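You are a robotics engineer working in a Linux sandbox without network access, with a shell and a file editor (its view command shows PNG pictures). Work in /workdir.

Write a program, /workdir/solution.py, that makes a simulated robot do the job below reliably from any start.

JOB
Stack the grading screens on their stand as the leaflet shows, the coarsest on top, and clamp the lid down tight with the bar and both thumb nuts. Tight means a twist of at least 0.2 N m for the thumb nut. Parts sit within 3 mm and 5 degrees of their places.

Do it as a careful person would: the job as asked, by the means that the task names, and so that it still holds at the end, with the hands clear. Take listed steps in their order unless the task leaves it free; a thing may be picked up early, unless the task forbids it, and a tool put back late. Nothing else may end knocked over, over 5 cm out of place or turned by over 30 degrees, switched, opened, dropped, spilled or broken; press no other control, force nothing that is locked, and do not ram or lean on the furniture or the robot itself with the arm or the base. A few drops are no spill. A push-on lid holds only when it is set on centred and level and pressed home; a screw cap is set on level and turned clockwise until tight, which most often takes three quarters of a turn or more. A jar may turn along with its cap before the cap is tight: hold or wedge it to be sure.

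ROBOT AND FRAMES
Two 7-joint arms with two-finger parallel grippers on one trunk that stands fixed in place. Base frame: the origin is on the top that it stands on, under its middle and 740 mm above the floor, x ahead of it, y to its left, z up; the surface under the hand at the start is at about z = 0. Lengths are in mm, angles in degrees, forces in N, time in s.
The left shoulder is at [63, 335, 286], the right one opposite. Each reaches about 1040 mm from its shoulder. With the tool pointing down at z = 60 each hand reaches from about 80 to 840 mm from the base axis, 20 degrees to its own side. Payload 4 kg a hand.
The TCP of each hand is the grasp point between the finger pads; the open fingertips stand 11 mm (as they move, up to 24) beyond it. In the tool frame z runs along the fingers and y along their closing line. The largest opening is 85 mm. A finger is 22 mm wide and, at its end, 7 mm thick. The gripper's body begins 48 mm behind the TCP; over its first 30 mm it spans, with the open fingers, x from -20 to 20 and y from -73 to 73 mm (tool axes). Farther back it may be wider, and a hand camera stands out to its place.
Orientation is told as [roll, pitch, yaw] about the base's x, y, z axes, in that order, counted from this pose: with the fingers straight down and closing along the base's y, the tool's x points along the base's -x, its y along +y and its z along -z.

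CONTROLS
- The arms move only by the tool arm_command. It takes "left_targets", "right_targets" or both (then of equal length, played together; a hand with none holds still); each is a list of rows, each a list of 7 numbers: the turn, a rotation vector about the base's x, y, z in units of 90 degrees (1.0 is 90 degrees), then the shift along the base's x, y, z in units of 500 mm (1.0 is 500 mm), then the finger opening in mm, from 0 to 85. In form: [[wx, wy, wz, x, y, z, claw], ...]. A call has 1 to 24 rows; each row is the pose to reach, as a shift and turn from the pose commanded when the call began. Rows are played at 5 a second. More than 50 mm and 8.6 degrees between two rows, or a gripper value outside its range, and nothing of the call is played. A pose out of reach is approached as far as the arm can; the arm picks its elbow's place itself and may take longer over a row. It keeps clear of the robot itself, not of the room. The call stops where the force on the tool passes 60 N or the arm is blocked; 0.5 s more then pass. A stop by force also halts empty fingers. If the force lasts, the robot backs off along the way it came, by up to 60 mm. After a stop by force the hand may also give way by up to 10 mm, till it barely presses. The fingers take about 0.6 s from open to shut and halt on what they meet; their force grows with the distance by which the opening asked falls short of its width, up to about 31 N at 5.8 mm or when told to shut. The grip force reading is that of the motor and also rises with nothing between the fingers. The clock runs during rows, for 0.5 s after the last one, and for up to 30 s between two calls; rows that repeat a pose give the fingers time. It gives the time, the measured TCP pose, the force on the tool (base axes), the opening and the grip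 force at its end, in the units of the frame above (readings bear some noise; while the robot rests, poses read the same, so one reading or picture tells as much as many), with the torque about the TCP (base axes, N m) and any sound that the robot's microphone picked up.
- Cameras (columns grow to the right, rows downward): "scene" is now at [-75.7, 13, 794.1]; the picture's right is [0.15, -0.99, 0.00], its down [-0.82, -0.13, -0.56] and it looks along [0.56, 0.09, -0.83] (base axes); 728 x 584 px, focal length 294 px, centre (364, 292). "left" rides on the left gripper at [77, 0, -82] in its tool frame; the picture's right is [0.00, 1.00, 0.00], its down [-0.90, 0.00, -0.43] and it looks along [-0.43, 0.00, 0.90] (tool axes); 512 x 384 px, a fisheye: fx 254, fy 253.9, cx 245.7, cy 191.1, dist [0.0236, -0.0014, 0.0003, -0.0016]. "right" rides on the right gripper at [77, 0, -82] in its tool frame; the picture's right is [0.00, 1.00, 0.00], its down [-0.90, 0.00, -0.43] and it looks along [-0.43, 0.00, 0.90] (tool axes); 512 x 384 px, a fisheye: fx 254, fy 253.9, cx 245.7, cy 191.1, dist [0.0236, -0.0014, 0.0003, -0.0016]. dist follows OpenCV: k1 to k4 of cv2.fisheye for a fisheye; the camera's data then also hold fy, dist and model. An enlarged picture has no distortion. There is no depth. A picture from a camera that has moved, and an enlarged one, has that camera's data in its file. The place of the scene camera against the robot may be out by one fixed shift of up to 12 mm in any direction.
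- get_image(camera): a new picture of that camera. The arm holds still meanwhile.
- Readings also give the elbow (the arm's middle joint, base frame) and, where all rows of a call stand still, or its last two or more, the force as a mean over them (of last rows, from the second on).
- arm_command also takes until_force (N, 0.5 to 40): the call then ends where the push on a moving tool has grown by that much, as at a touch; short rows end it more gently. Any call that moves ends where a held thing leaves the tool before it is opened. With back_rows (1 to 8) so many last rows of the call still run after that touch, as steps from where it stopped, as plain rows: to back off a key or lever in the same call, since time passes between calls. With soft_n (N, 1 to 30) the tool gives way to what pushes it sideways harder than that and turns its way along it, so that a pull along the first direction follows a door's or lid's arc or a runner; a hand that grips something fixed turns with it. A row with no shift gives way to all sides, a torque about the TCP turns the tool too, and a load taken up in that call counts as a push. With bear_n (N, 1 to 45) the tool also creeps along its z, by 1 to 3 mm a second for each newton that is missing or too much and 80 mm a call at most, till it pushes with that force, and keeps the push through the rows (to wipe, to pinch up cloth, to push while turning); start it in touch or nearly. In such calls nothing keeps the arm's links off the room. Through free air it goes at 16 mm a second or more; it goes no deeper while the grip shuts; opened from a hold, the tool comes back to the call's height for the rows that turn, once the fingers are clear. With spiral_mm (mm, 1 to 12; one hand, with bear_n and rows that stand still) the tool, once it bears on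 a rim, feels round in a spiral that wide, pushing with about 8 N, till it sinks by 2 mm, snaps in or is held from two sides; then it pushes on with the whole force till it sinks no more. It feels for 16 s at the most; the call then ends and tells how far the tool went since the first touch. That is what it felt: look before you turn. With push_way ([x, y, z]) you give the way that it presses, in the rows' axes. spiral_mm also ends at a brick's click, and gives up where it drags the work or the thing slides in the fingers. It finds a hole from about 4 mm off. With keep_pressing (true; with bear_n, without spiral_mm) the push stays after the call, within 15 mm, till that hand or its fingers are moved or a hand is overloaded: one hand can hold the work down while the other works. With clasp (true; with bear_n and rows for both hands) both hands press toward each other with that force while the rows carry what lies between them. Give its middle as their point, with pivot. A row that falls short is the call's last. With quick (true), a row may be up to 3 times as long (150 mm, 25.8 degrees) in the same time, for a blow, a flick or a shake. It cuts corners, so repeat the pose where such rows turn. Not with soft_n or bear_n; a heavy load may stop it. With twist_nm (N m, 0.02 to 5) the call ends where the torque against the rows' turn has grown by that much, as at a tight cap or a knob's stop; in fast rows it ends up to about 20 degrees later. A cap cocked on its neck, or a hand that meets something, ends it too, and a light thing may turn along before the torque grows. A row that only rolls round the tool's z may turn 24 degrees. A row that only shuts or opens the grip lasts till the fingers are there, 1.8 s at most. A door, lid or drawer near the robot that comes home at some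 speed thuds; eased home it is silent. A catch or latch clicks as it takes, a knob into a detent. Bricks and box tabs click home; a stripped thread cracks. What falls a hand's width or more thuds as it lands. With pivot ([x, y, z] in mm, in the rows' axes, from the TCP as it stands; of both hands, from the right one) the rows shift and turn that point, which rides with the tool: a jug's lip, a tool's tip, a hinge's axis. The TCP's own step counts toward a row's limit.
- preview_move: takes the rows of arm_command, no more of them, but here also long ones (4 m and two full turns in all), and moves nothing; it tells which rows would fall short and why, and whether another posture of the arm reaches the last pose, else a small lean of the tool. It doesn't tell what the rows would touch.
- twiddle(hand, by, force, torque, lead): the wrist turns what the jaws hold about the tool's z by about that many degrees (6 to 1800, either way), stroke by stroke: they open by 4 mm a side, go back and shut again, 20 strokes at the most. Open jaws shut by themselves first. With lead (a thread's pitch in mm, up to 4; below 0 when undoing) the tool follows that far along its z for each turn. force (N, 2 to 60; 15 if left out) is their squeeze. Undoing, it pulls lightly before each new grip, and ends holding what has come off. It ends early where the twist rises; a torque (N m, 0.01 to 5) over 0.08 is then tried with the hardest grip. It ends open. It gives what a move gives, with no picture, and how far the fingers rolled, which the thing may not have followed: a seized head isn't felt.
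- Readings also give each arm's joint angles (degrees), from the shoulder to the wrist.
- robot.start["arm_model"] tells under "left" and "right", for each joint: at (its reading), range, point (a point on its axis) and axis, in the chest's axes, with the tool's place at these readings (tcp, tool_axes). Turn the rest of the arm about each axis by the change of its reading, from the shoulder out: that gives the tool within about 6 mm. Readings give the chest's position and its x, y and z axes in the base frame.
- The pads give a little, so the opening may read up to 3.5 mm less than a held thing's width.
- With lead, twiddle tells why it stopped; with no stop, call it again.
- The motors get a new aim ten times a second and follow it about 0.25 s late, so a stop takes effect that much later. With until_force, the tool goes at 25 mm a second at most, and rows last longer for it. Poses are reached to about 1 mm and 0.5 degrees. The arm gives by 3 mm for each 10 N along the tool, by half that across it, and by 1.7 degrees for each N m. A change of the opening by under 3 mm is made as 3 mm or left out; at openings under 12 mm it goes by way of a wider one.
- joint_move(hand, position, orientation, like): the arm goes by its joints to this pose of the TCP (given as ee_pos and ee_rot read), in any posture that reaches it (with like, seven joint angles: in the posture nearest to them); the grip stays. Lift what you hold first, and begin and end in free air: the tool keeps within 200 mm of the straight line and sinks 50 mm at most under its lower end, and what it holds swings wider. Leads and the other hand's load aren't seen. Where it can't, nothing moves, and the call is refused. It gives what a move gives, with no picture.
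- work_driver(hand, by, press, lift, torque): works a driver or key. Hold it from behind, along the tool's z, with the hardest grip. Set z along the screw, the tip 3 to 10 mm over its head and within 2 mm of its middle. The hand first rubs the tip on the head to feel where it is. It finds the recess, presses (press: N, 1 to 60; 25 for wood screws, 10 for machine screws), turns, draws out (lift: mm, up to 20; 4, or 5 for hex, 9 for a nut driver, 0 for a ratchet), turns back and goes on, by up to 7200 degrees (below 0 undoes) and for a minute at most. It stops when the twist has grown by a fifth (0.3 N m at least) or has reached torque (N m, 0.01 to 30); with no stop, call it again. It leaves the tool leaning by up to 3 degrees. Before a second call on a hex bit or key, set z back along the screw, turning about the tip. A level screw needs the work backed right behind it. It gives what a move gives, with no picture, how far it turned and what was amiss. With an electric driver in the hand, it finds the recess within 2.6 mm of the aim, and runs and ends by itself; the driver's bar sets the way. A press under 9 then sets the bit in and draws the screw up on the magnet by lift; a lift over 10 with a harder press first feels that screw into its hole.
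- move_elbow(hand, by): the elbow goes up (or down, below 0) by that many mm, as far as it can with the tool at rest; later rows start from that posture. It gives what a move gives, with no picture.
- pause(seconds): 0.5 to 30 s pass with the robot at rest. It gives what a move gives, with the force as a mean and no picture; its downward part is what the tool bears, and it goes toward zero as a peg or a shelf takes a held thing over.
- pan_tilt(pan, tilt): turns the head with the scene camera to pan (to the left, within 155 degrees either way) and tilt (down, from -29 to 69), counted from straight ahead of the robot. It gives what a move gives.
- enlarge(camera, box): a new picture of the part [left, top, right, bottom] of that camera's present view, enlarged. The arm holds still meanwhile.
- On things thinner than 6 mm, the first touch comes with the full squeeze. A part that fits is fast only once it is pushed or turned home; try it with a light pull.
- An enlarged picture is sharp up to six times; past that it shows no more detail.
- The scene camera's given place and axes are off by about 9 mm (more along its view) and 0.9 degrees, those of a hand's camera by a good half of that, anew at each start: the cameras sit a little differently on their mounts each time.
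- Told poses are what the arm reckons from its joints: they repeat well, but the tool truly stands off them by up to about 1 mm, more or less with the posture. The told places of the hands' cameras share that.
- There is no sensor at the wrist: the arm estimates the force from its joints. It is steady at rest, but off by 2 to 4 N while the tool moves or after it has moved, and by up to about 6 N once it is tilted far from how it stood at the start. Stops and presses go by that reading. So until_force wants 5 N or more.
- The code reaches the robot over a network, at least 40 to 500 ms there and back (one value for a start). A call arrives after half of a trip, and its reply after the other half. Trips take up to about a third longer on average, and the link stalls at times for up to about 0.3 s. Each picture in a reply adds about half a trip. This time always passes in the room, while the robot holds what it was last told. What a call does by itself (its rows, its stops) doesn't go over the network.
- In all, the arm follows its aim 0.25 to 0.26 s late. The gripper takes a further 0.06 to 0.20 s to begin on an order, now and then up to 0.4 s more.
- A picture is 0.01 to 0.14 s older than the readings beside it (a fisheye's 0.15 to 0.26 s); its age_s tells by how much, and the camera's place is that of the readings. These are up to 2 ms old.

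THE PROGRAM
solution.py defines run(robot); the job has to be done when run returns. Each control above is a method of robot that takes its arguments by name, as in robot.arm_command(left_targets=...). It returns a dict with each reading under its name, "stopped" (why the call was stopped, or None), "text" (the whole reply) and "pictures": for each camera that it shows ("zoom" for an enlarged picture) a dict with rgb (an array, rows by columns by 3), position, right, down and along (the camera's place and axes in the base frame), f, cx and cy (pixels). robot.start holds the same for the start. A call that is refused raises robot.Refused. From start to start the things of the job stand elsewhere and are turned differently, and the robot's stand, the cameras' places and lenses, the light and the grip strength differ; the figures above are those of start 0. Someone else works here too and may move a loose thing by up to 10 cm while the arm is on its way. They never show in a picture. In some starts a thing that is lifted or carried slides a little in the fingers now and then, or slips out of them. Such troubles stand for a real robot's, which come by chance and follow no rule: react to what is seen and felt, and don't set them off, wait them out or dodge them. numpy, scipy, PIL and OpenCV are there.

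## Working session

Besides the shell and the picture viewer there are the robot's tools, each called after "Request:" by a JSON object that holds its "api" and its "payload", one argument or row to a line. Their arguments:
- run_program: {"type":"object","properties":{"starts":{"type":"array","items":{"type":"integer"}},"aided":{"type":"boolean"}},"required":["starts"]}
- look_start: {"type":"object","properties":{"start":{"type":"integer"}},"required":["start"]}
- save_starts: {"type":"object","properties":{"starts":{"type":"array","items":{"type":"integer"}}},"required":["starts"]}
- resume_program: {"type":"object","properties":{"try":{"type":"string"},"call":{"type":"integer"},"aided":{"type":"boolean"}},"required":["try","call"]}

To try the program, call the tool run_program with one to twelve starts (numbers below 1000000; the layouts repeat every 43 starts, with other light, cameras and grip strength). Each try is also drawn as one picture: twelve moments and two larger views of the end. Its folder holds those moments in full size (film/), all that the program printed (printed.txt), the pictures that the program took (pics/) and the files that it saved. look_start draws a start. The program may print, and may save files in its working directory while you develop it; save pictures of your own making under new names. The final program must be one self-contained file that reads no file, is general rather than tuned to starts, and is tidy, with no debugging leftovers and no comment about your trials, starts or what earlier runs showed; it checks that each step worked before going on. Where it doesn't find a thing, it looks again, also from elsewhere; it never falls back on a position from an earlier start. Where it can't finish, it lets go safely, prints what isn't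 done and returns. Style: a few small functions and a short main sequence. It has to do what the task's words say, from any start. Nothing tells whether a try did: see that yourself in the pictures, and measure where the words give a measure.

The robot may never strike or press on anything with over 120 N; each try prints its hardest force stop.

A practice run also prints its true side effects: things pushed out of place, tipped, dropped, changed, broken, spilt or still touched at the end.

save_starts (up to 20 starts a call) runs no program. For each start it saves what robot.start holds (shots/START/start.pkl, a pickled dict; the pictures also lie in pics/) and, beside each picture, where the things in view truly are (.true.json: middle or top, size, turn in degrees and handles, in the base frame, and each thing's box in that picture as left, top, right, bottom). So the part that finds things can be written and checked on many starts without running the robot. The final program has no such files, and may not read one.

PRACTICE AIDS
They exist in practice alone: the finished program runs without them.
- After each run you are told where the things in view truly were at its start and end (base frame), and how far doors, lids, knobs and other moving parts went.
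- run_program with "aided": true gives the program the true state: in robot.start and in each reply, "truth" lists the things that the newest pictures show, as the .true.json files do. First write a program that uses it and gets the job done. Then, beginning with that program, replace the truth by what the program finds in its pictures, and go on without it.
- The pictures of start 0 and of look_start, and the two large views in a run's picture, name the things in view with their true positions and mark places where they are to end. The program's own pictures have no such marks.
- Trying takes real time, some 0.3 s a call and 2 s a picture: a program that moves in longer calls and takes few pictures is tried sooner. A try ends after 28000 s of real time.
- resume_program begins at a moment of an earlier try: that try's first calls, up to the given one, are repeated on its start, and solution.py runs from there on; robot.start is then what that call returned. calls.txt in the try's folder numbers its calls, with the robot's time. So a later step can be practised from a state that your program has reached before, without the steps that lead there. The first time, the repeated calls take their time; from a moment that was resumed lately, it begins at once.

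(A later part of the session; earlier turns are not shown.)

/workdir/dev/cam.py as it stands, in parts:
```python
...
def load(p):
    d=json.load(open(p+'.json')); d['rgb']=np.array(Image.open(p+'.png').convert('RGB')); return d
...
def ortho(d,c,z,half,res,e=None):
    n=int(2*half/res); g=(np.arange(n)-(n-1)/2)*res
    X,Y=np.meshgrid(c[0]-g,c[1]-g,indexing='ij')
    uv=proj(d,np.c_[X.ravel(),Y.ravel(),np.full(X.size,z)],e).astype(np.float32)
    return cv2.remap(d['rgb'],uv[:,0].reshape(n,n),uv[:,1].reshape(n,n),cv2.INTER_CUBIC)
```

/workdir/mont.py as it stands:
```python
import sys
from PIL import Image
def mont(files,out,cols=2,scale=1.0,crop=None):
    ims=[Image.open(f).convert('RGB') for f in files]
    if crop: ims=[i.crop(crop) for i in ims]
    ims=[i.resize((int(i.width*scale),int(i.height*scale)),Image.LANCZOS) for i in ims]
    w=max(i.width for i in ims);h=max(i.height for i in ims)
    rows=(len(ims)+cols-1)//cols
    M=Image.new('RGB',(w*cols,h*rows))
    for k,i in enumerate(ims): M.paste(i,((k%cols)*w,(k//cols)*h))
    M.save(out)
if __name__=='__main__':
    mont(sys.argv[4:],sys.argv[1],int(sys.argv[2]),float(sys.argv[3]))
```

View /tmp/m.png

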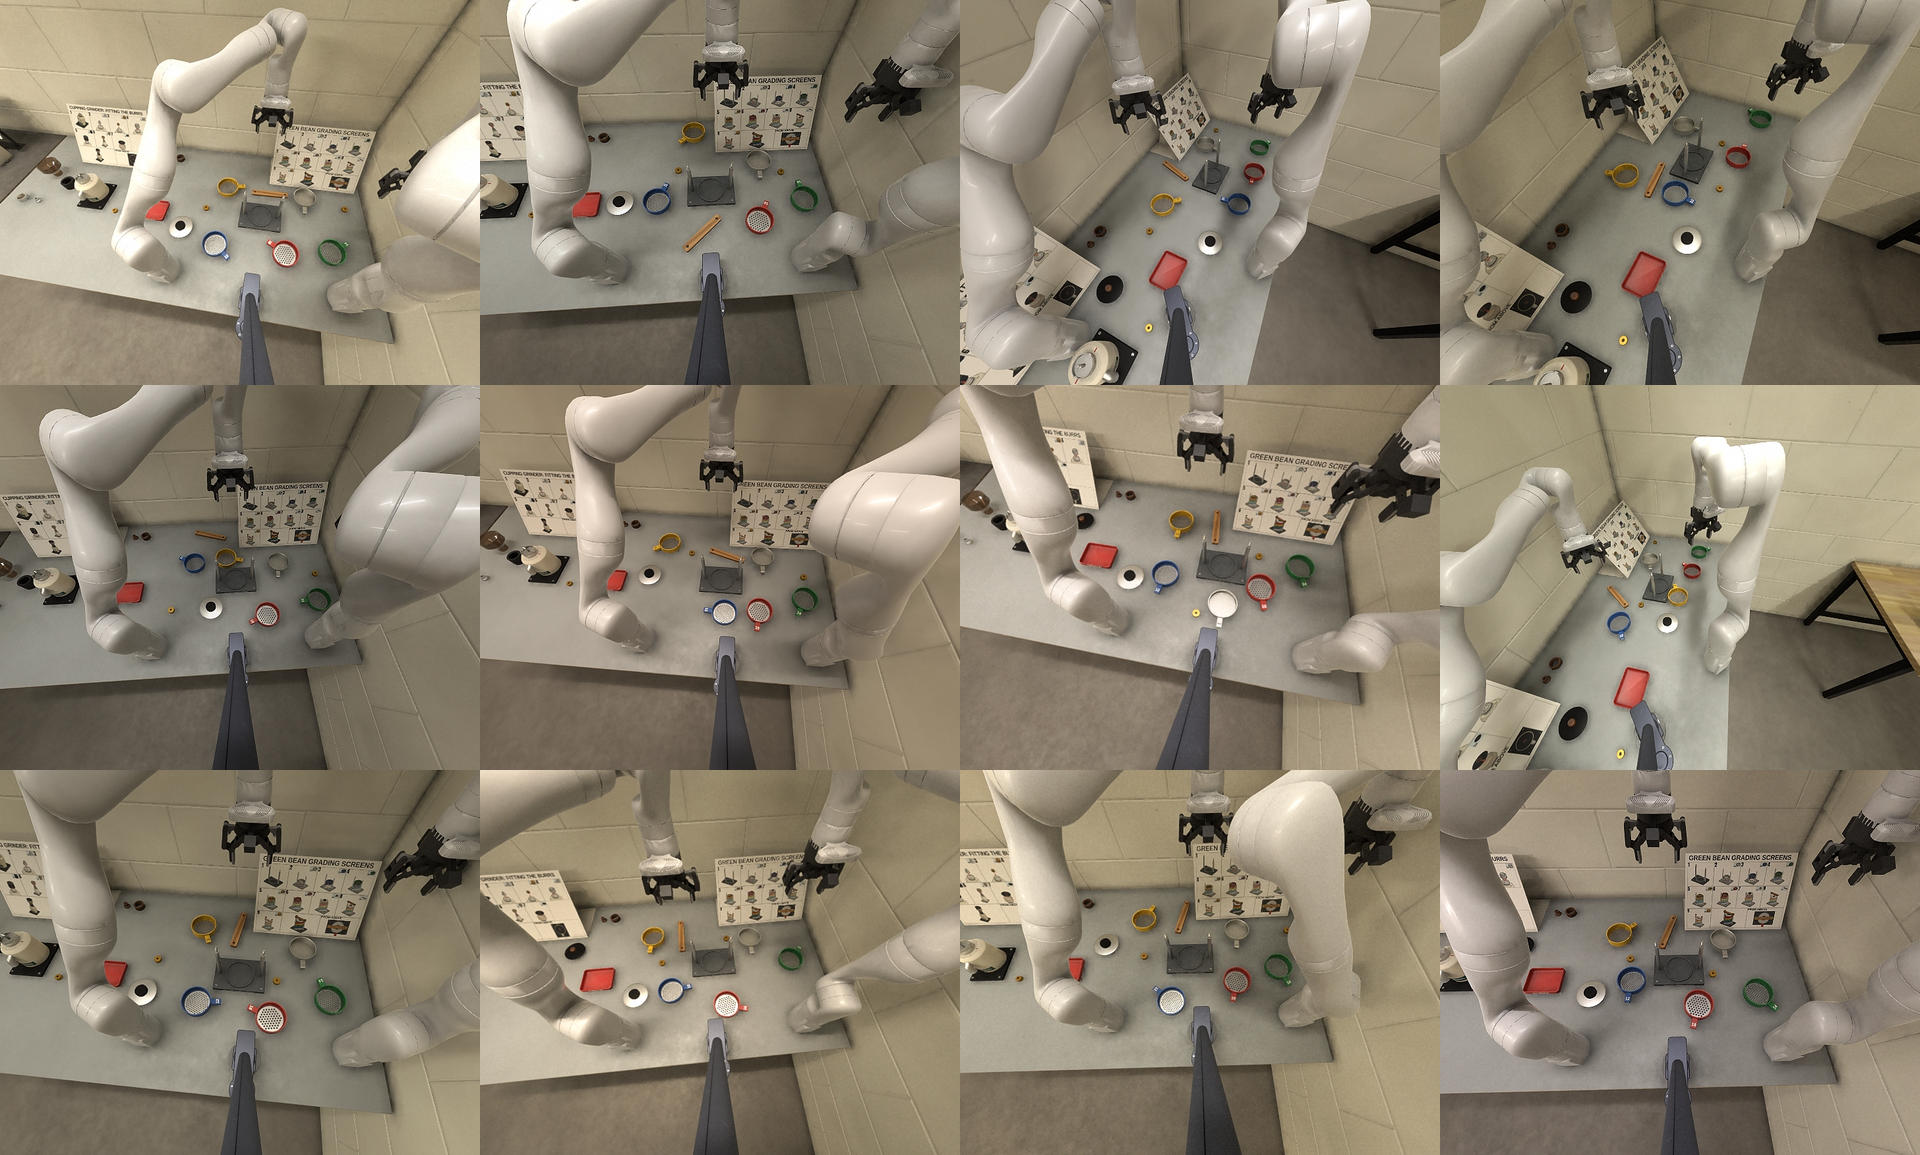

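View /tmp/m2.png

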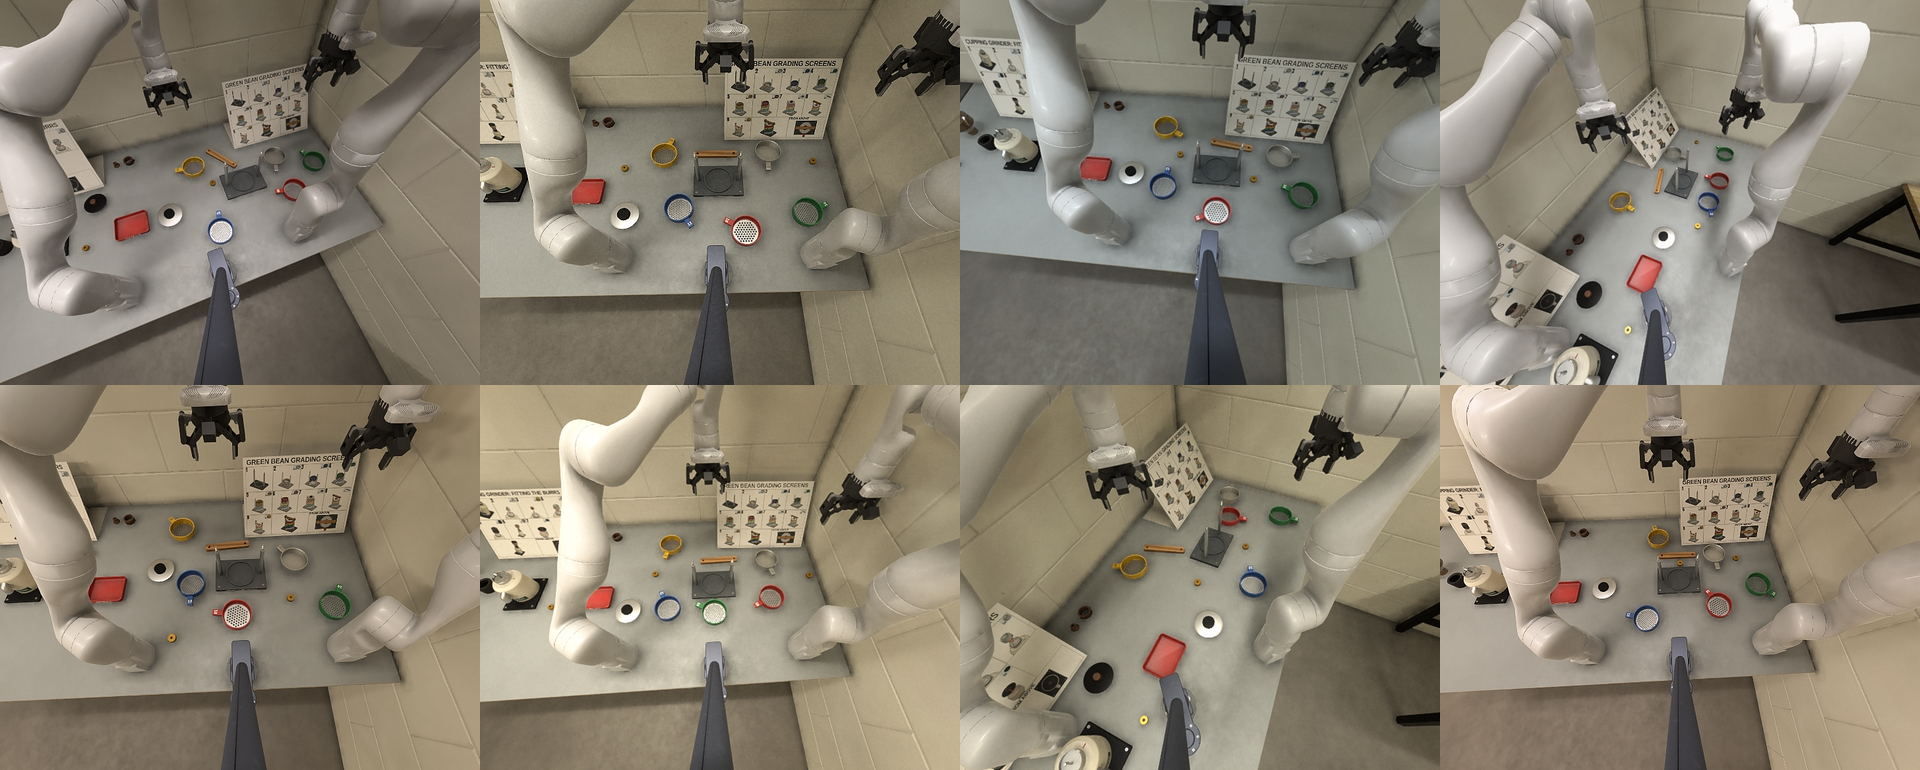

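```bash
cd /workdir; python -c "
import json,pickle
for t in json.load(open('shots/0/pics/000_scene.true.json'))['things']: print(t)
for s in range(20):
    T={}
    for c in ('scene','left','right'):
        for i,t in enumerate(json.load(open(f'shots/{s}/pics/000_{c}.true.json'))['things']):
            T[(t['name'],tuple(t['centre']))]=t
    st=pickle.load(open(f'shots/{s}/start.pkl','rb'))
    print(s,st['left_ee_pos'],st['right_ee_pos'],st['head pan, tilt'], st['left_joint angles'], st['right_joint angles'])
    print('   ',' | '.join(f\"{t['name'].split()[0]}{'' if t['name'].split()[0] not in ('screen','thumb') else t['name'].split()[1]} {t['centre'][0]:.0f},{t['centre'][1]:.0f} y{t['yaw']:.0f}\" for t in T.values()))
"
```

```text
{'name': 'catch pan', 'centre': [454.0, -210.0, 16.0], 'size': [103.0, 138.0, 32.0], 'yaw': -90.0, 'tilt': 0, 'foot_top_z': [0.0, 32.0], 'box': [444, 285, 479, 326]}
{'name': 'blue grading screen', 'centre': [175.0, 154.0, 16.0], 'size': [103.0, 138.0, 32.0], 'yaw': -38.0, 'tilt': 0, 'foot_top_z': [0.0, 32.0], 'box': [306, 350, 349, 396]}
{'name': 'green grading screen', 'centre': [230.0, -327.0, 16.0], 'size': [103.0, 138.0, 32.0], 'yaw': 34.0, 'tilt': 0, 'foot_top_z': [0.0, 32.0], 'box': [482, 362, 531, 404]}
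{'name': 'yellow grading screen', 'centre': [484.0, 148.0, 16.0], 'size': [103.0, 138.0, 32.0], 'yaw': 12.0, 'tilt': 0, 'foot_top_z': [0.0, 32.0], 'box': [330, 270, 372, 300]}
{'name': 'red grading screen', 'centre': [196.0, -110.0, 16.0], 'size': [103.0, 138.0, 32.0], 'yaw': 151.0, 'tilt': 0, 'foot_top_z': [0.0, 32.0], 'box': [404, 363, 454, 406]}
{'name': 'screen lid', 'centre': [244.0, 337.0, 12.0], 'size': [104.0, 104.0, 24.0], 'yaw': -163.0, 'tilt': 0, 'foot_top_z': [0.0, 24.0], 'box': [256, 328, 292, 361]}
{'name': 'clamp bar', 'centre': [479.0, -45.0, 7.0], 'size': [178.0, 28.0, 14.0], 'yaw': 92.0, 'tilt': 0, 'foot_top_z': [0.0, 14.0], 'box': [382, 287, 437, 301]}
{'name': 'thumb nut', 'centre': [354.0, 248.0, 7.0], 'size': [27.0, 27.0, 14.0], 'yaw': 69.0, 'tilt': 0, 'foot_top_z': [0.0, 14.0], 'box': [308, 311, 318, 320]}
{'name': 'thumb nut', 'centre': [442.0, -401.0, 7.0], 'size': [27.0, 27.0, 14.0], 'yaw': 24.0, 'tilt': 0, 'foot_top_z': [0.0, 14.0], 'box': [517, 313, 528, 323]}
{'name': 'grading leaflet', 'centre': [640.0, -250.0, 133.0], 'size': [420.0, 193.0, 265.0], 'yaw': -90.0, 'tilt': 0, 'foot_top_z': [0.0, 265.0], 'box': [409, 186, 571, 294]}
0 [543.4, -2.6, 331.1] [275.6, -367.4, 365.2] [8.8, 55.7] [27.9, 41.9, -18.5, 42.3, 12.3, 97.1, 139.7] [-82.9, -22.3, -44.5, 105.7, -15.4, 90.6, -139.5]
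    catch 454,-210 y-90 | blue 175,154 y-38 | green 230,-327 y34 | yellow 484,148 y12 | red 196,-110 y151 | screenlid 244,337 y-163 | clamp 479,-45 y92 | thumbnut 354,248 y69 | thumbnut 442,-401 y24 | grading 640,-250 y-90
1 [457.2, -48.4, 371.5] [339.9, -423.9, 386.2] [-3.3, 62.7] [42.1, 34.6, -3.4, 46.6, 2.0, 98.9, 135.4] [-25.2, -2.5, -6.0, 94.3, -0.3, 88.1, -160.7]
    catch 458,-221 y-93 | blue 319,195 y66 | green 302,-377 y95 | yellow 642,70 y-137 | red 219,-195 y62 | screenlid 311,350 y-175 | clamp 171,28 y-47 | thumbnut 450,125 y-28 | thumbnut 423,-314 y44 | grading 640,-250 y-90
2 [456.8, -52.8, 422.8] [422.1, -464.0, 387.3] [-20.1, 54.5] [44.4, 37.9, 2.0, 30.6, -1.3, 111.5, 136.7] [26.9, 14.1, 62.9, 82.4, -12.6, 91.0, -145.1]
    catch 746,-395 y-52 | blue 340,-367 y141 | green 638,-679 y14 | yellow 443,-71 y0 | red 466,-532 y-131 | screenlid 208,-190 y-53 | clamp 634,-168 y26 | thumbnut 339,31 y-160 | thumbnut 873,-498 y133
3 [455.6, -63.4, 371.3] [400.0, -547.3, 373.5] [-20.9, 55.6] [44.2, 36.2, -1.4, 43.7, 0.9, 100.1, 134.8] [-8.5, 12.8, 31.9, 81.2, -6.8, 87.8, -140.0]
    catch 741,-392 y-33 | blue 392,-213 y-53 | green 680,-742 y99 | yellow 567,-31 y148 | red 493,-533 y39 | screenlid 218,-175 y-95 | clamp 506,-152 y-39 | thumbnut 369,-377 y45 | thumbnut 590,-499 y39
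4 [459.8, -9.2, 385.4] [276.1, -366.9, 380.8] [-3.5, 61.2] [35.3, 31.0, -10.7, 50.7, 5.5, 98.7, 136.4] [-82.7, -22.1, -43.8, 103.0, -15.2, 93.3, -139.7]
    catch 409,-225 y-100 | blue 456,206 y153 | green 217,-361 y-179 | yellow 464,15 y-12 | red 156,-123 y-158 | screenlid 213,106 y-61 | clamp 636,115 y-108 | thumbnut 211,282 y155 | thumbnut 358,-402 y-166 | grading 640,-250 y-90
5 [540.5, 56.1, 337.4] [303.8, -345.0, 346.4] [5.1, 61.4] [19.9, 36.4, -22.2, 52.0, 13.0, 93.6, 142.7] [-95.6, -27.1, -55.4, 106.1, -22.0, 90.1, -136.6]
    catch 459,-145 y-90 | blue 191,34 y177 | green 258,-312 y-117 | yellow 520,324 y-149 | red 190,-124 y-98 | screenlid 350,372 y-89 | clamp 483,24 y72 | thumbnut 484,196 y156 | thumbnut 388,-332 y53 | grading 643,-195 y-89
6 [452.4, 83.0, 356.2] [276.2, -255.7, 437.5] [9.5, 64.3] [20.6, 22.0, -18.0, 71.1, 6.6, 87.8, 142.3] [56.8, -14.0, 26.5, 93.1, 6.3, 99.5, 150.0]
    catch 170,-30 y-91 | blue 253,204 y-99 | green 373,-310 y-80 | yellow 513,197 y-91 | red 259,-165 y-78 | screenlid 239,337 y177 | clamp 538,44 y-175 | thumbnut 140,57 y-41 | thumbnut 419,-150 y170
7 [541.1, -53.9, 308.3] [404.5, -479.3, 352.5] [-33.6, 47.3] [37.4, 46.2, -3.5, 36.4, 2.6, 97.3, 140.5] [7.5, 9.3, 37.6, 89.6, -5.7, 83.1, -149.6]
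    catch 736,-379 y-116 | blue 421,-57 y-102 | green 642,-710 y-8 | yellow 429,-382 y69 | red 544,-549 y95 | screenlid 319,-254 y-49 | clamp 598,-111 y-169 | thumbnut 480,-193 y-133 | thumbnut 909,-506 y-148 | worn 407,223 y-45
8 [459.4, 25.5, 384.7] [398.2, -369.6, 374.4] [4.9, 61.4] [27.5, 28.0, -19.0, 56.9, 8.9, 96.3, 136.6] [23.1, 3.2, 32.3, 91.2, -1.7, 86.0, -170.6]
    catch 408,-195 y-90 | blue 176,165 y4 | green 239,-278 y112 | yellow 486,203 y-67 | red 148,-63 y159 | screenlid 198,389 y-98 | clamp 508,63 y170 | thumbnut 335,367 y-104 | thumbnut 284,-99 y176 | grading 597,-209 y-91
9 [367.3, 82.5, 373.1] [355.9, -291.0, 381.6] [-5.2, 61.3] [27.6, 11.7, -14.2, 81.5, 2.9, 87.0, 138.4] [84.9, -10.9, 65.7, 96.4, 10.0, 88.2, 160.0]
    catch 436,-189 y-90 | blue 226,157 y8 | green 335,-366 y44 | yellow 483,267 y-98 | red 139,-65 y-18 | screenlid 223,325 y13 | clamp 505,134 y-177 | thumbnut 363,220 y71 | thumbnut 469,-82 y-136 | grading 646,-263 y-89
10 [459.7, -22.9, 374.7] [323.6, -327.0, 417.3] [-1.4, 64.2] [36.9, 32.1, -9.6, 50.7, 5.1, 97.4, 135.5] [-111.2, -36.4, -52.1, 91.4, -29.9, 110.1, -126.0]
    catch 403,-160 y-95 | blue 128,124 y142 | green 229,-317 y-69 | yellow 503,235 y64 | red 174,-136 y-106 | screenlid 374,399 y-173 | clamp 510,73 y165 | thumbnut 311,232 y-7 | thumbnut 422,-386 y129 | grading 595,-195 y-89
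11 [457.8, 44.1, 410.5] [376.2, -391.1, 404.6] [-1.7, 60.0] [32.3, 25.6, -6.2, 54.5, 2.7, 100.0, 142.5] [-2.3, 0.8, 9.0, 87.8, -0.1, 91.4, -168.5]
    catch 459,-195 y-90 | blue 281,168 y-96 | green 229,-307 y-51 | yellow 523,222 y41 | red 184,-72 y-106 | screenlid 253,311 y-89 | clamp 534,32 y-18 | thumbnut 399,182 y-73 | thumbnut 326,-141 y-141 | grading 640,-250 y-90
12 [543.0, -14.6, 308.3] [378.4, -481.7, 395.6] [-20.6, 62.5] [31.7, 42.1, -9.9, 44.9, 6.6, 93.3, 141.3] [-1.1, 5.0, 27.7, 85.5, -2.3, 90.1, -151.3]
    catch 403,-396 y-108 | blue 173,-46 y78 | green 346,-564 y109 | yellow 497,0 y174 | red 226,-391 y166 | screenlid 301,137 y161 | clamp 511,-157 y36 | thumbnut 387,-77 y89 | thumbnut 157,-561 y85 | grading 640,-450 y-90 | worn 646,270 y-90
13 [459.0, -28.3, 371.2] [342.7, -422.4, 429.5] [-1.7, 63.7] [36.1, 32.9, -12.7, 50.4, 6.9, 97.3, 134.0] [-20.0, -2.1, -1.4, 86.1, -0.2, 95.9, -161.7]
    catch 453,-212 y-94 | blue 216,124 y-56 | green 214,-344 y21 | yellow 477,200 y71 | red 151,-88 y150 | screenlid 211,331 y39 | clamp 472,-1 y-90 | thumbnut 410,362 y-22 | thumbnut 431,-395 y-146 | grading 642,-250 y-91
14 [459.8, 11.2, 411.2] [461.5, -424.6, 356.3] [5.7, 66.8] [33.6, 29.5, -10.6, 48.5, 5.4, 102.3, 138.3] [29.8, 19.6, 62.3, 83.0, -17.2, 87.7, -148.2]
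    catch 427,-275 y9 | blue 268,192 y85 | green 268,-325 y157 | yellow 526,211 y-27 | red 161,-4 y-153 | screenlid 305,335 y104 | clamp 473,-64 y-97 | thumbnut 407,148 y171 | thumbnut 319,-158 y103 | grading 620,-246 y-91
15 [458.3, -32.8, 407.3] [404.2, -479.3, 390.2] [-23.8, 53.4] [41.7, 34.1, -1.3, 40.8, 0.8, 105.2, 137.5] [7.1, 8.8, 37.3, 83.1, -5.3, 89.9, -150.0]
    catch 745,-379 y-45 | blue 340,-390 y-108 | green 647,-660 y93 | yellow 513,-2 y-59 | red 469,-506 y131 | screenlid 272,-123 y129 | clamp 595,-218 y151 | thumbnut 261,-288 y13 | thumbnut 815,-557 y-5
16 [457.8, 41.5, 428.8] [430.0, -332.6, 401.6] [-2.3, 62.6] [34.1, 26.3, -3.3, 49.9, 1.5, 103.8, 143.2] [-50.1, 17.8, -69.2, 79.5, 16.7, 93.8, 163.0]
    catch 406,-209 y127 | blue 294,175 y-90 | green 217,-343 y63 | yellow 584,239 y132 | red 185,26 y171 | screenlid 383,301 y-89 | clamp 483,38 y-86 | thumbnut 114,231 y-177 | thumbnut 241,-188 y30 | grading 623,-246 y-89
17 [543.3, -8.7, 340.9] [362.7, -403.8, 355.5] [-2.8, 59.9] [32.2, 42.1, -8.2, 38.8, 5.5, 99.4, 142.6] [-10.8, -0.1, 3.1, 97.7, 0.1, 82.4, -165.8]
    catch 442,-269 y-76 | blue 255,189 y113 | green 219,6 y152 | yellow 559,195 y-106 | red 258,-239 y-155 | screenlid 243,350 y78 | clamp 478,-41 y-88 | thumbnut 414,254 y87 | thumbnut 370,-453 y69 | grading 643,-254 y-92
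18 [458.2, -36.4, 389.6] [362.6, -533.4, 415.4] [-21.4, 56.7] [41.2, 33.7, -3.1, 44.8, 1.8, 101.5, 136.6] [-2.6, 7.2, 37.2, 80.2, -4.2, 94.1, -140.4]
    catch 826,-546 y53 | blue 310,-403 y70 | green 575,-712 y-45 | yellow 548,29 y157 | red 660,-483 y-36 | screenlid 211,-178 y-108 | clamp 596,-128 y-116 | thumbnut 384,-202 y-42 | thumbnut 482,-464 y102
19 [459.8, 9.6, 429.7] [366.9, -401.1, 425.7] [-3.0, 60.4] [36.2, 30.2, -5.6, 43.4, 2.9, 106.4, 139.8] [-5.6, 0.0, 7.7, 84.8, 0.0, 95.2, -166.6]
    catch 454,-186 y-84 | blue 175,144 y167 | green 291,-370 y-45 | yellow 597,86 y105 | red 227,-163 y122 | screenlid 323,321 y101 | clamp 481,-10 y-90 | thumbnut 435,-22 y166 | thumbnut 452,-291 y-15
```

```bash
cd /workdir; python mont.py /tmp/m.png 4 0.95 shots/{1,2,4,12,14,18}/pics/000_{left,right}.png; ls runs/00[6-9]*/pics runs/010*/pics | grep -v json | tr '\n' ' '
```

```text
runs/006_start0/pics: 000_left.png 000_right.png 000_scene.png 007_right.png 014_right.png 019_right.png 021_right.png 025_right.png 032_left.png 039_left.png 044_left.png 046_left.png 050_left.png 057_right.png 063_right.png 069_right.png 071_right.png 075_right.png 082_left.png 088_left.png 093_left.png 095_left.png 098_left.png 103_left.png 109_left.png 114_left.png 116_left.png 120_left.png  runs/007_start0/pics: 000_left.png 000_right.png 000_scene.png 007_zoom.png 011_right.png 016_right.png 024_right.png 031_left.png 036_left.png 044_left.png 051_right.png 056_right.png 064_right.png 071_left.png 076_left.png 083_left.png 088_left.png 092_left.png 099_left.png 104_left.png 106_left.png 109_left.png 113_left.png 117_left.png 121_left.png 123_left.png 126_left.png 128_left.png 132_left.png  runs/008_start0/pics: 108_left.png  runs/009_start0/pics: 106_left.png 116_left.png 120_left.png 124_left.png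 131_left.png 134_left.png 137_left.png 140_left.png 143_left.png 145_left.png 149_left.png 151_left.png 154_left.png  runs/010_start0/pics: 132_left.png 138_left.png 143_left.png 146_left.png 149_left.png 152_left.png 159_left.png 163_left.png 165_left.png 168_left.png 171_left.png 174_left.png 177_left.png 
```

View /tmp/m.png

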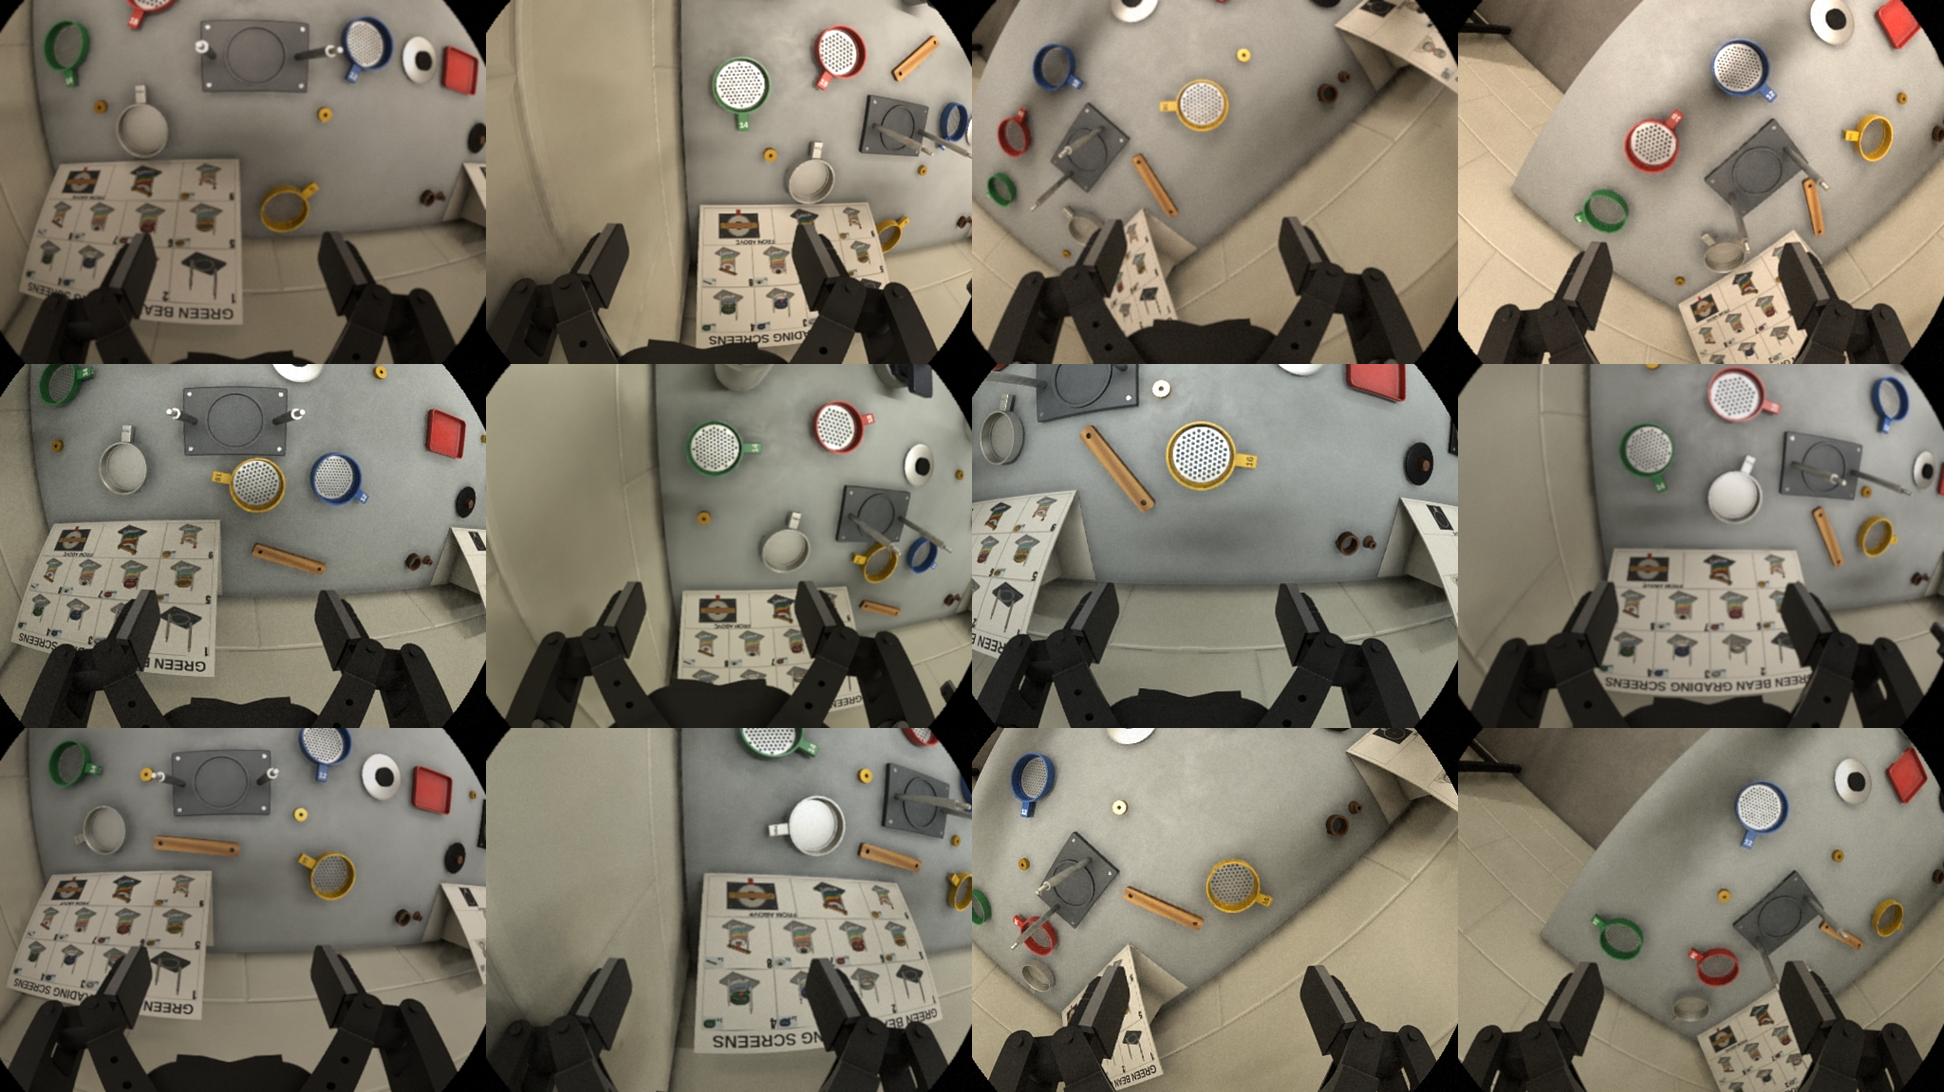

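```bash
cd /workdir; python mont.py /tmp/m.png 4 0.95 runs/006_start0/pics/{007_right,014_right,021_right,025_right,069_right,071_right,075_right}.png runs/007_start0/pics/{099,104}_left.png runs/010_start0/pics/{143,146,149,152,159,163,165}_left.png
```

```text
(no output)
```

View /tmp/m.png

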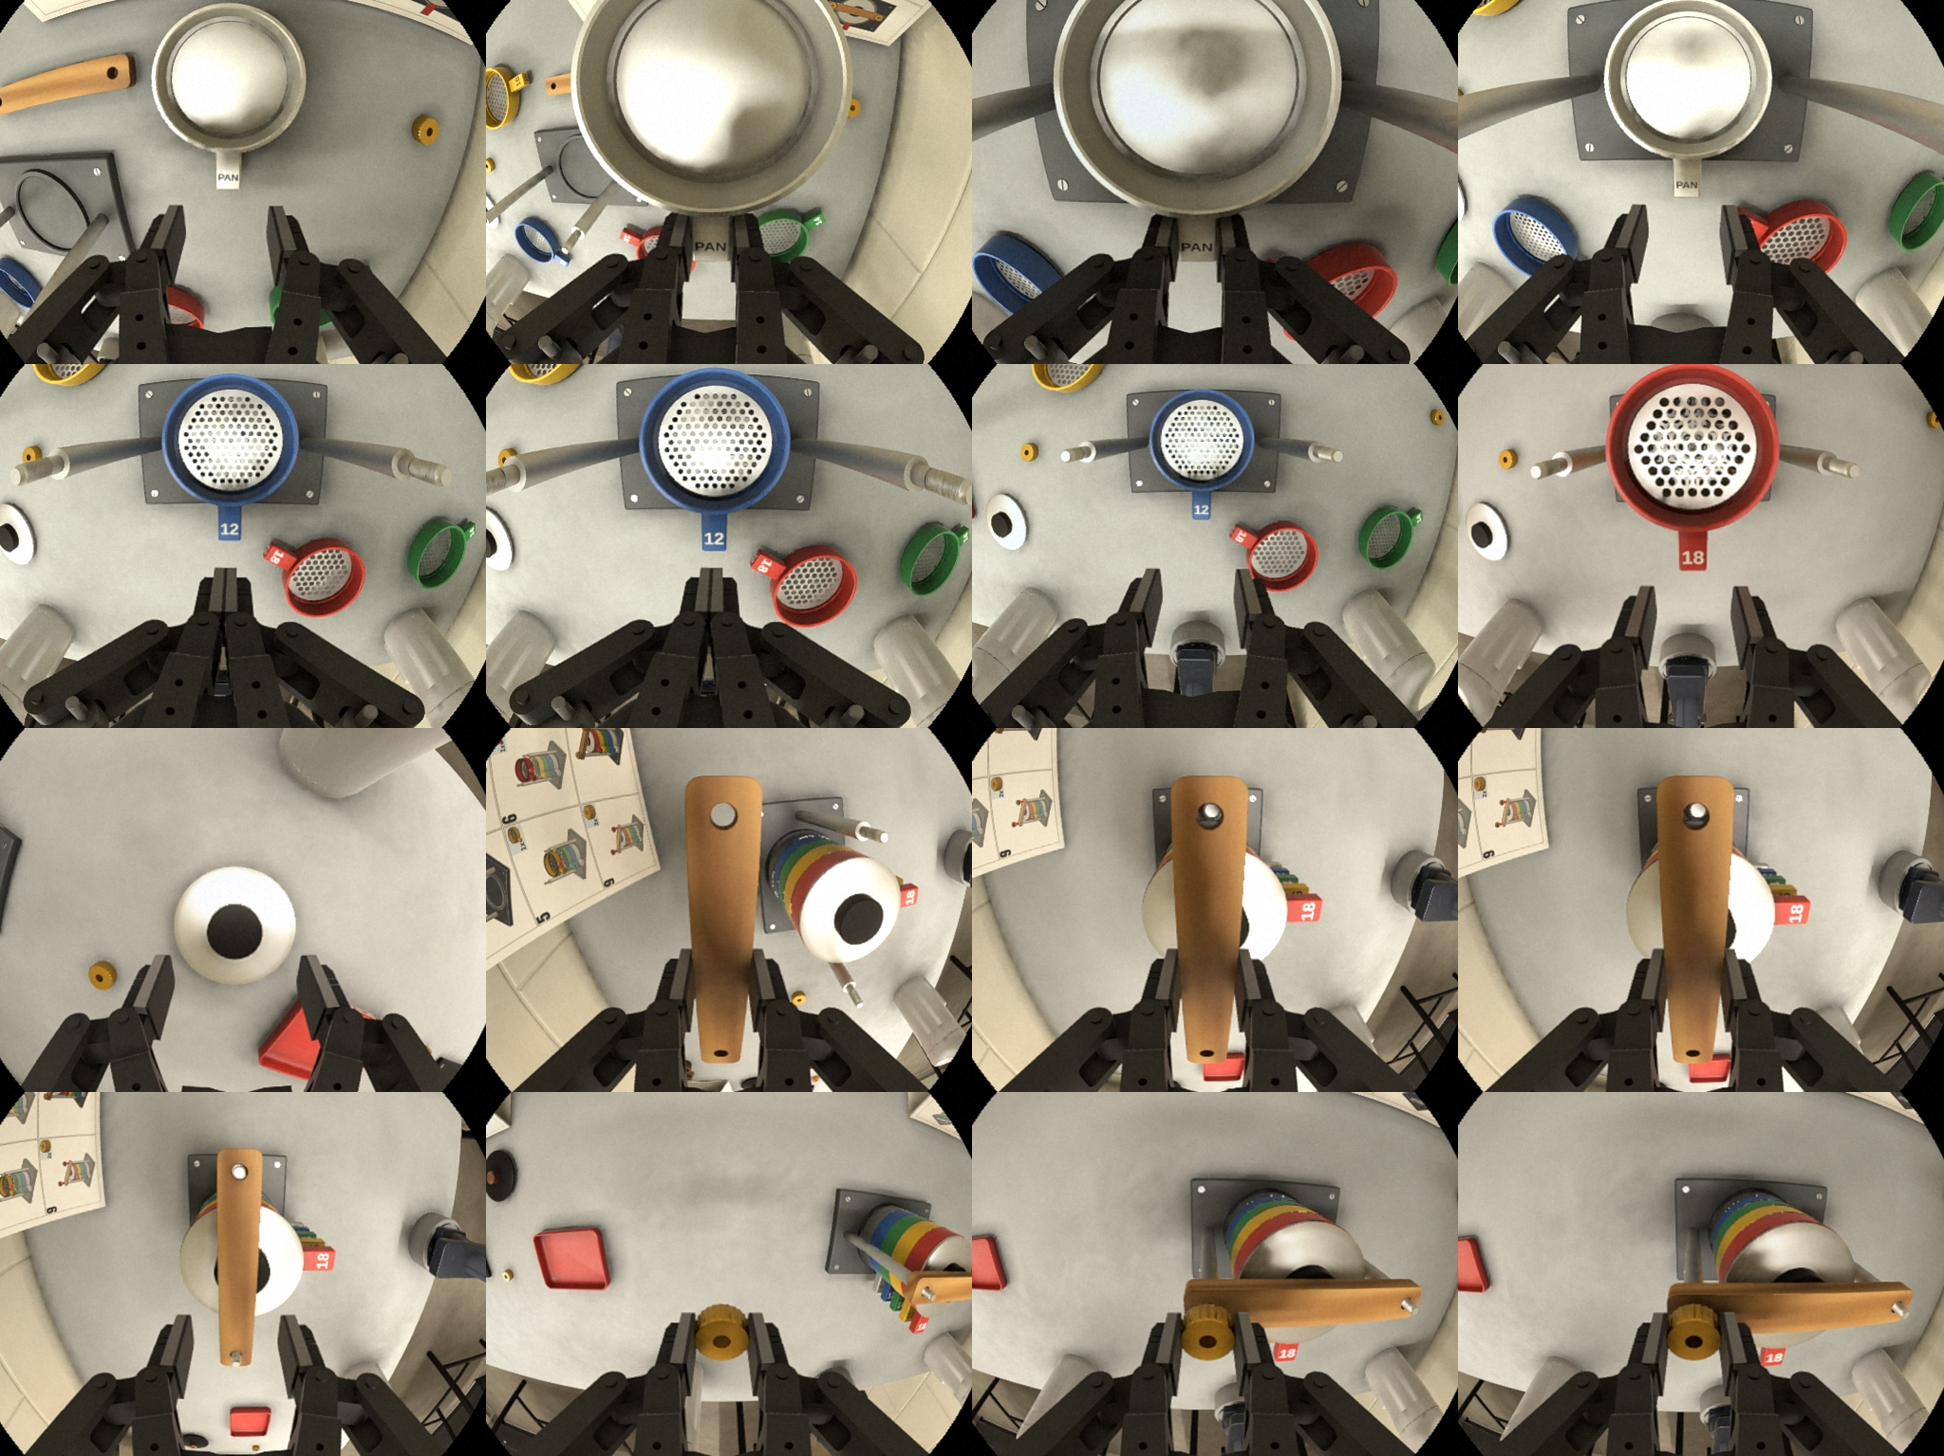

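```bash
cd /workdir; cat shots/1/pics/000_left.json; cat > /tmp/a.py <<'E'
import sys; sys.path.insert(0,'dev')
from cam import *
import collections
np.set_printoptions(suppress=True,precision=2,linewidth=200)
def dirv(a): return np.array([np.cos(np.radians(a)),np.sin(np.radians(a)),0])
S=collections.defaultdict(list)
for s in range(20):
  for c in ('scene','left','right'):
    d=load(f'shots/{s}/pics/000_{c}'); T=json.load(open(f'shots/{s}/pics/000_{c}.true.json'))['things']
    o=ortho(d,[400,-80],0,280,4).reshape(-1,3).astype(float); o=o[o.min(1)>40]; w=np.median(o,0)
    img=d['rgb']/w
    hsv=cv2.cvtColor(img.astype(np.float32),cv2.COLOR_RGB2HSV)
    for t in T:
      if 'box' not in t: continue
      n=t['name']; l,tp,r,b=t['box']; h=hsv[max(0,tp):b,max(0,l):r].reshape(-1,3)
      if len(h)<20: continue
      if 'screen' in n and 'lid' not in n or n in('clamp bar','thumb nut'):
        k=h[h[:,1]>0.6*np.percentile(h[:,1],95)]
        k[:,0]=(k[:,0]+60)%360-60
        S[n].append([*np.median(k,0),s,c=='scene'])
      if 'leaflet' in n: S[n].append([*np.median(h,0),s,c=='scene'])
for n,v in S.items():
  v=np.array(v); print(n,len(v))
  for i,l in enumerate('HSV'): print('   ',l,np.percentile(v[:,i],[0,5,25,50,75,95,100]))
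E
python /tmp/a.py
```

```text
{"position": [378.7, -48.1, 453.2], "right": [-0.0011, 1.0, -0.0007], "down": [0.9031, 0.0013, 0.4294], "along": [0.4294, -0.0001, -0.9031], "f": 254.0, "cx": 245.7, "cy": 191.1, "fy": 253.9, "dist": [0.0236, -0.0014, 0.0003, -0.0016], "model": "fisheye", "age_s": 0.233}blue grading screen 60
    H [ 30.03  41.6  219.87 220.82 222.17 222.7  225.38]
    S [0.04 0.33 0.45 0.51 0.56 0.62 1.  ]
    V [0.01 0.47 0.54 0.68 0.81 1.11 1.19]
green grading screen 60
    H [ 41.81 125.86 128.79 130.2  131.15 133.9  158.15]
    S [0.11 0.25 0.38 0.47 0.49 0.53 1.  ]
    V [0.01 0.41 0.47 0.54 0.58 0.76 1.05]
yellow grading screen 60
    H [41.03 41.22 41.63 41.84 42.32 43.15 43.58]
    S [0.51 0.62 0.71 0.75 0.78 0.82 0.86]
    V [0.64 0.68 0.78 0.89 0.95 1.06 1.25]
red grading screen 60
    H [  0.74   2.01   3.86   4.42   5.02  40.15 225.08]
    S [0.03 0.11 0.51 0.58 0.65 0.73 1.  ]
    V [0.01 0.56 0.64 0.73 0.92 1.13 1.17]
clamp bar 60
    H [ 29.33  29.67  30.3   30.88  31.49  32.23 220.2 ]
    S [0.05 0.46 0.49 0.51 0.53 0.58 0.68]
    V [0.51 0.93 1.03 1.08 1.13 1.23 1.4 ]
thumb nut 117
    H [30.71 38.29 39.02 39.63 40.62 50.32 64.34]
    S [0.25 0.4  0.62 0.66 0.68 0.71 1.  ]
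    V [0.01 0.66 0.86 0.97 1.18 1.66 1.88]
grading leaflet 39
    H [30.81 33.03 34.78 38.24 39.61 41.44 41.89]
    S [0.05 0.06 0.07 0.08 0.08 0.09 0.09]
    V [0.7  0.8  1.02 1.15 1.23 1.4  1.45]
```

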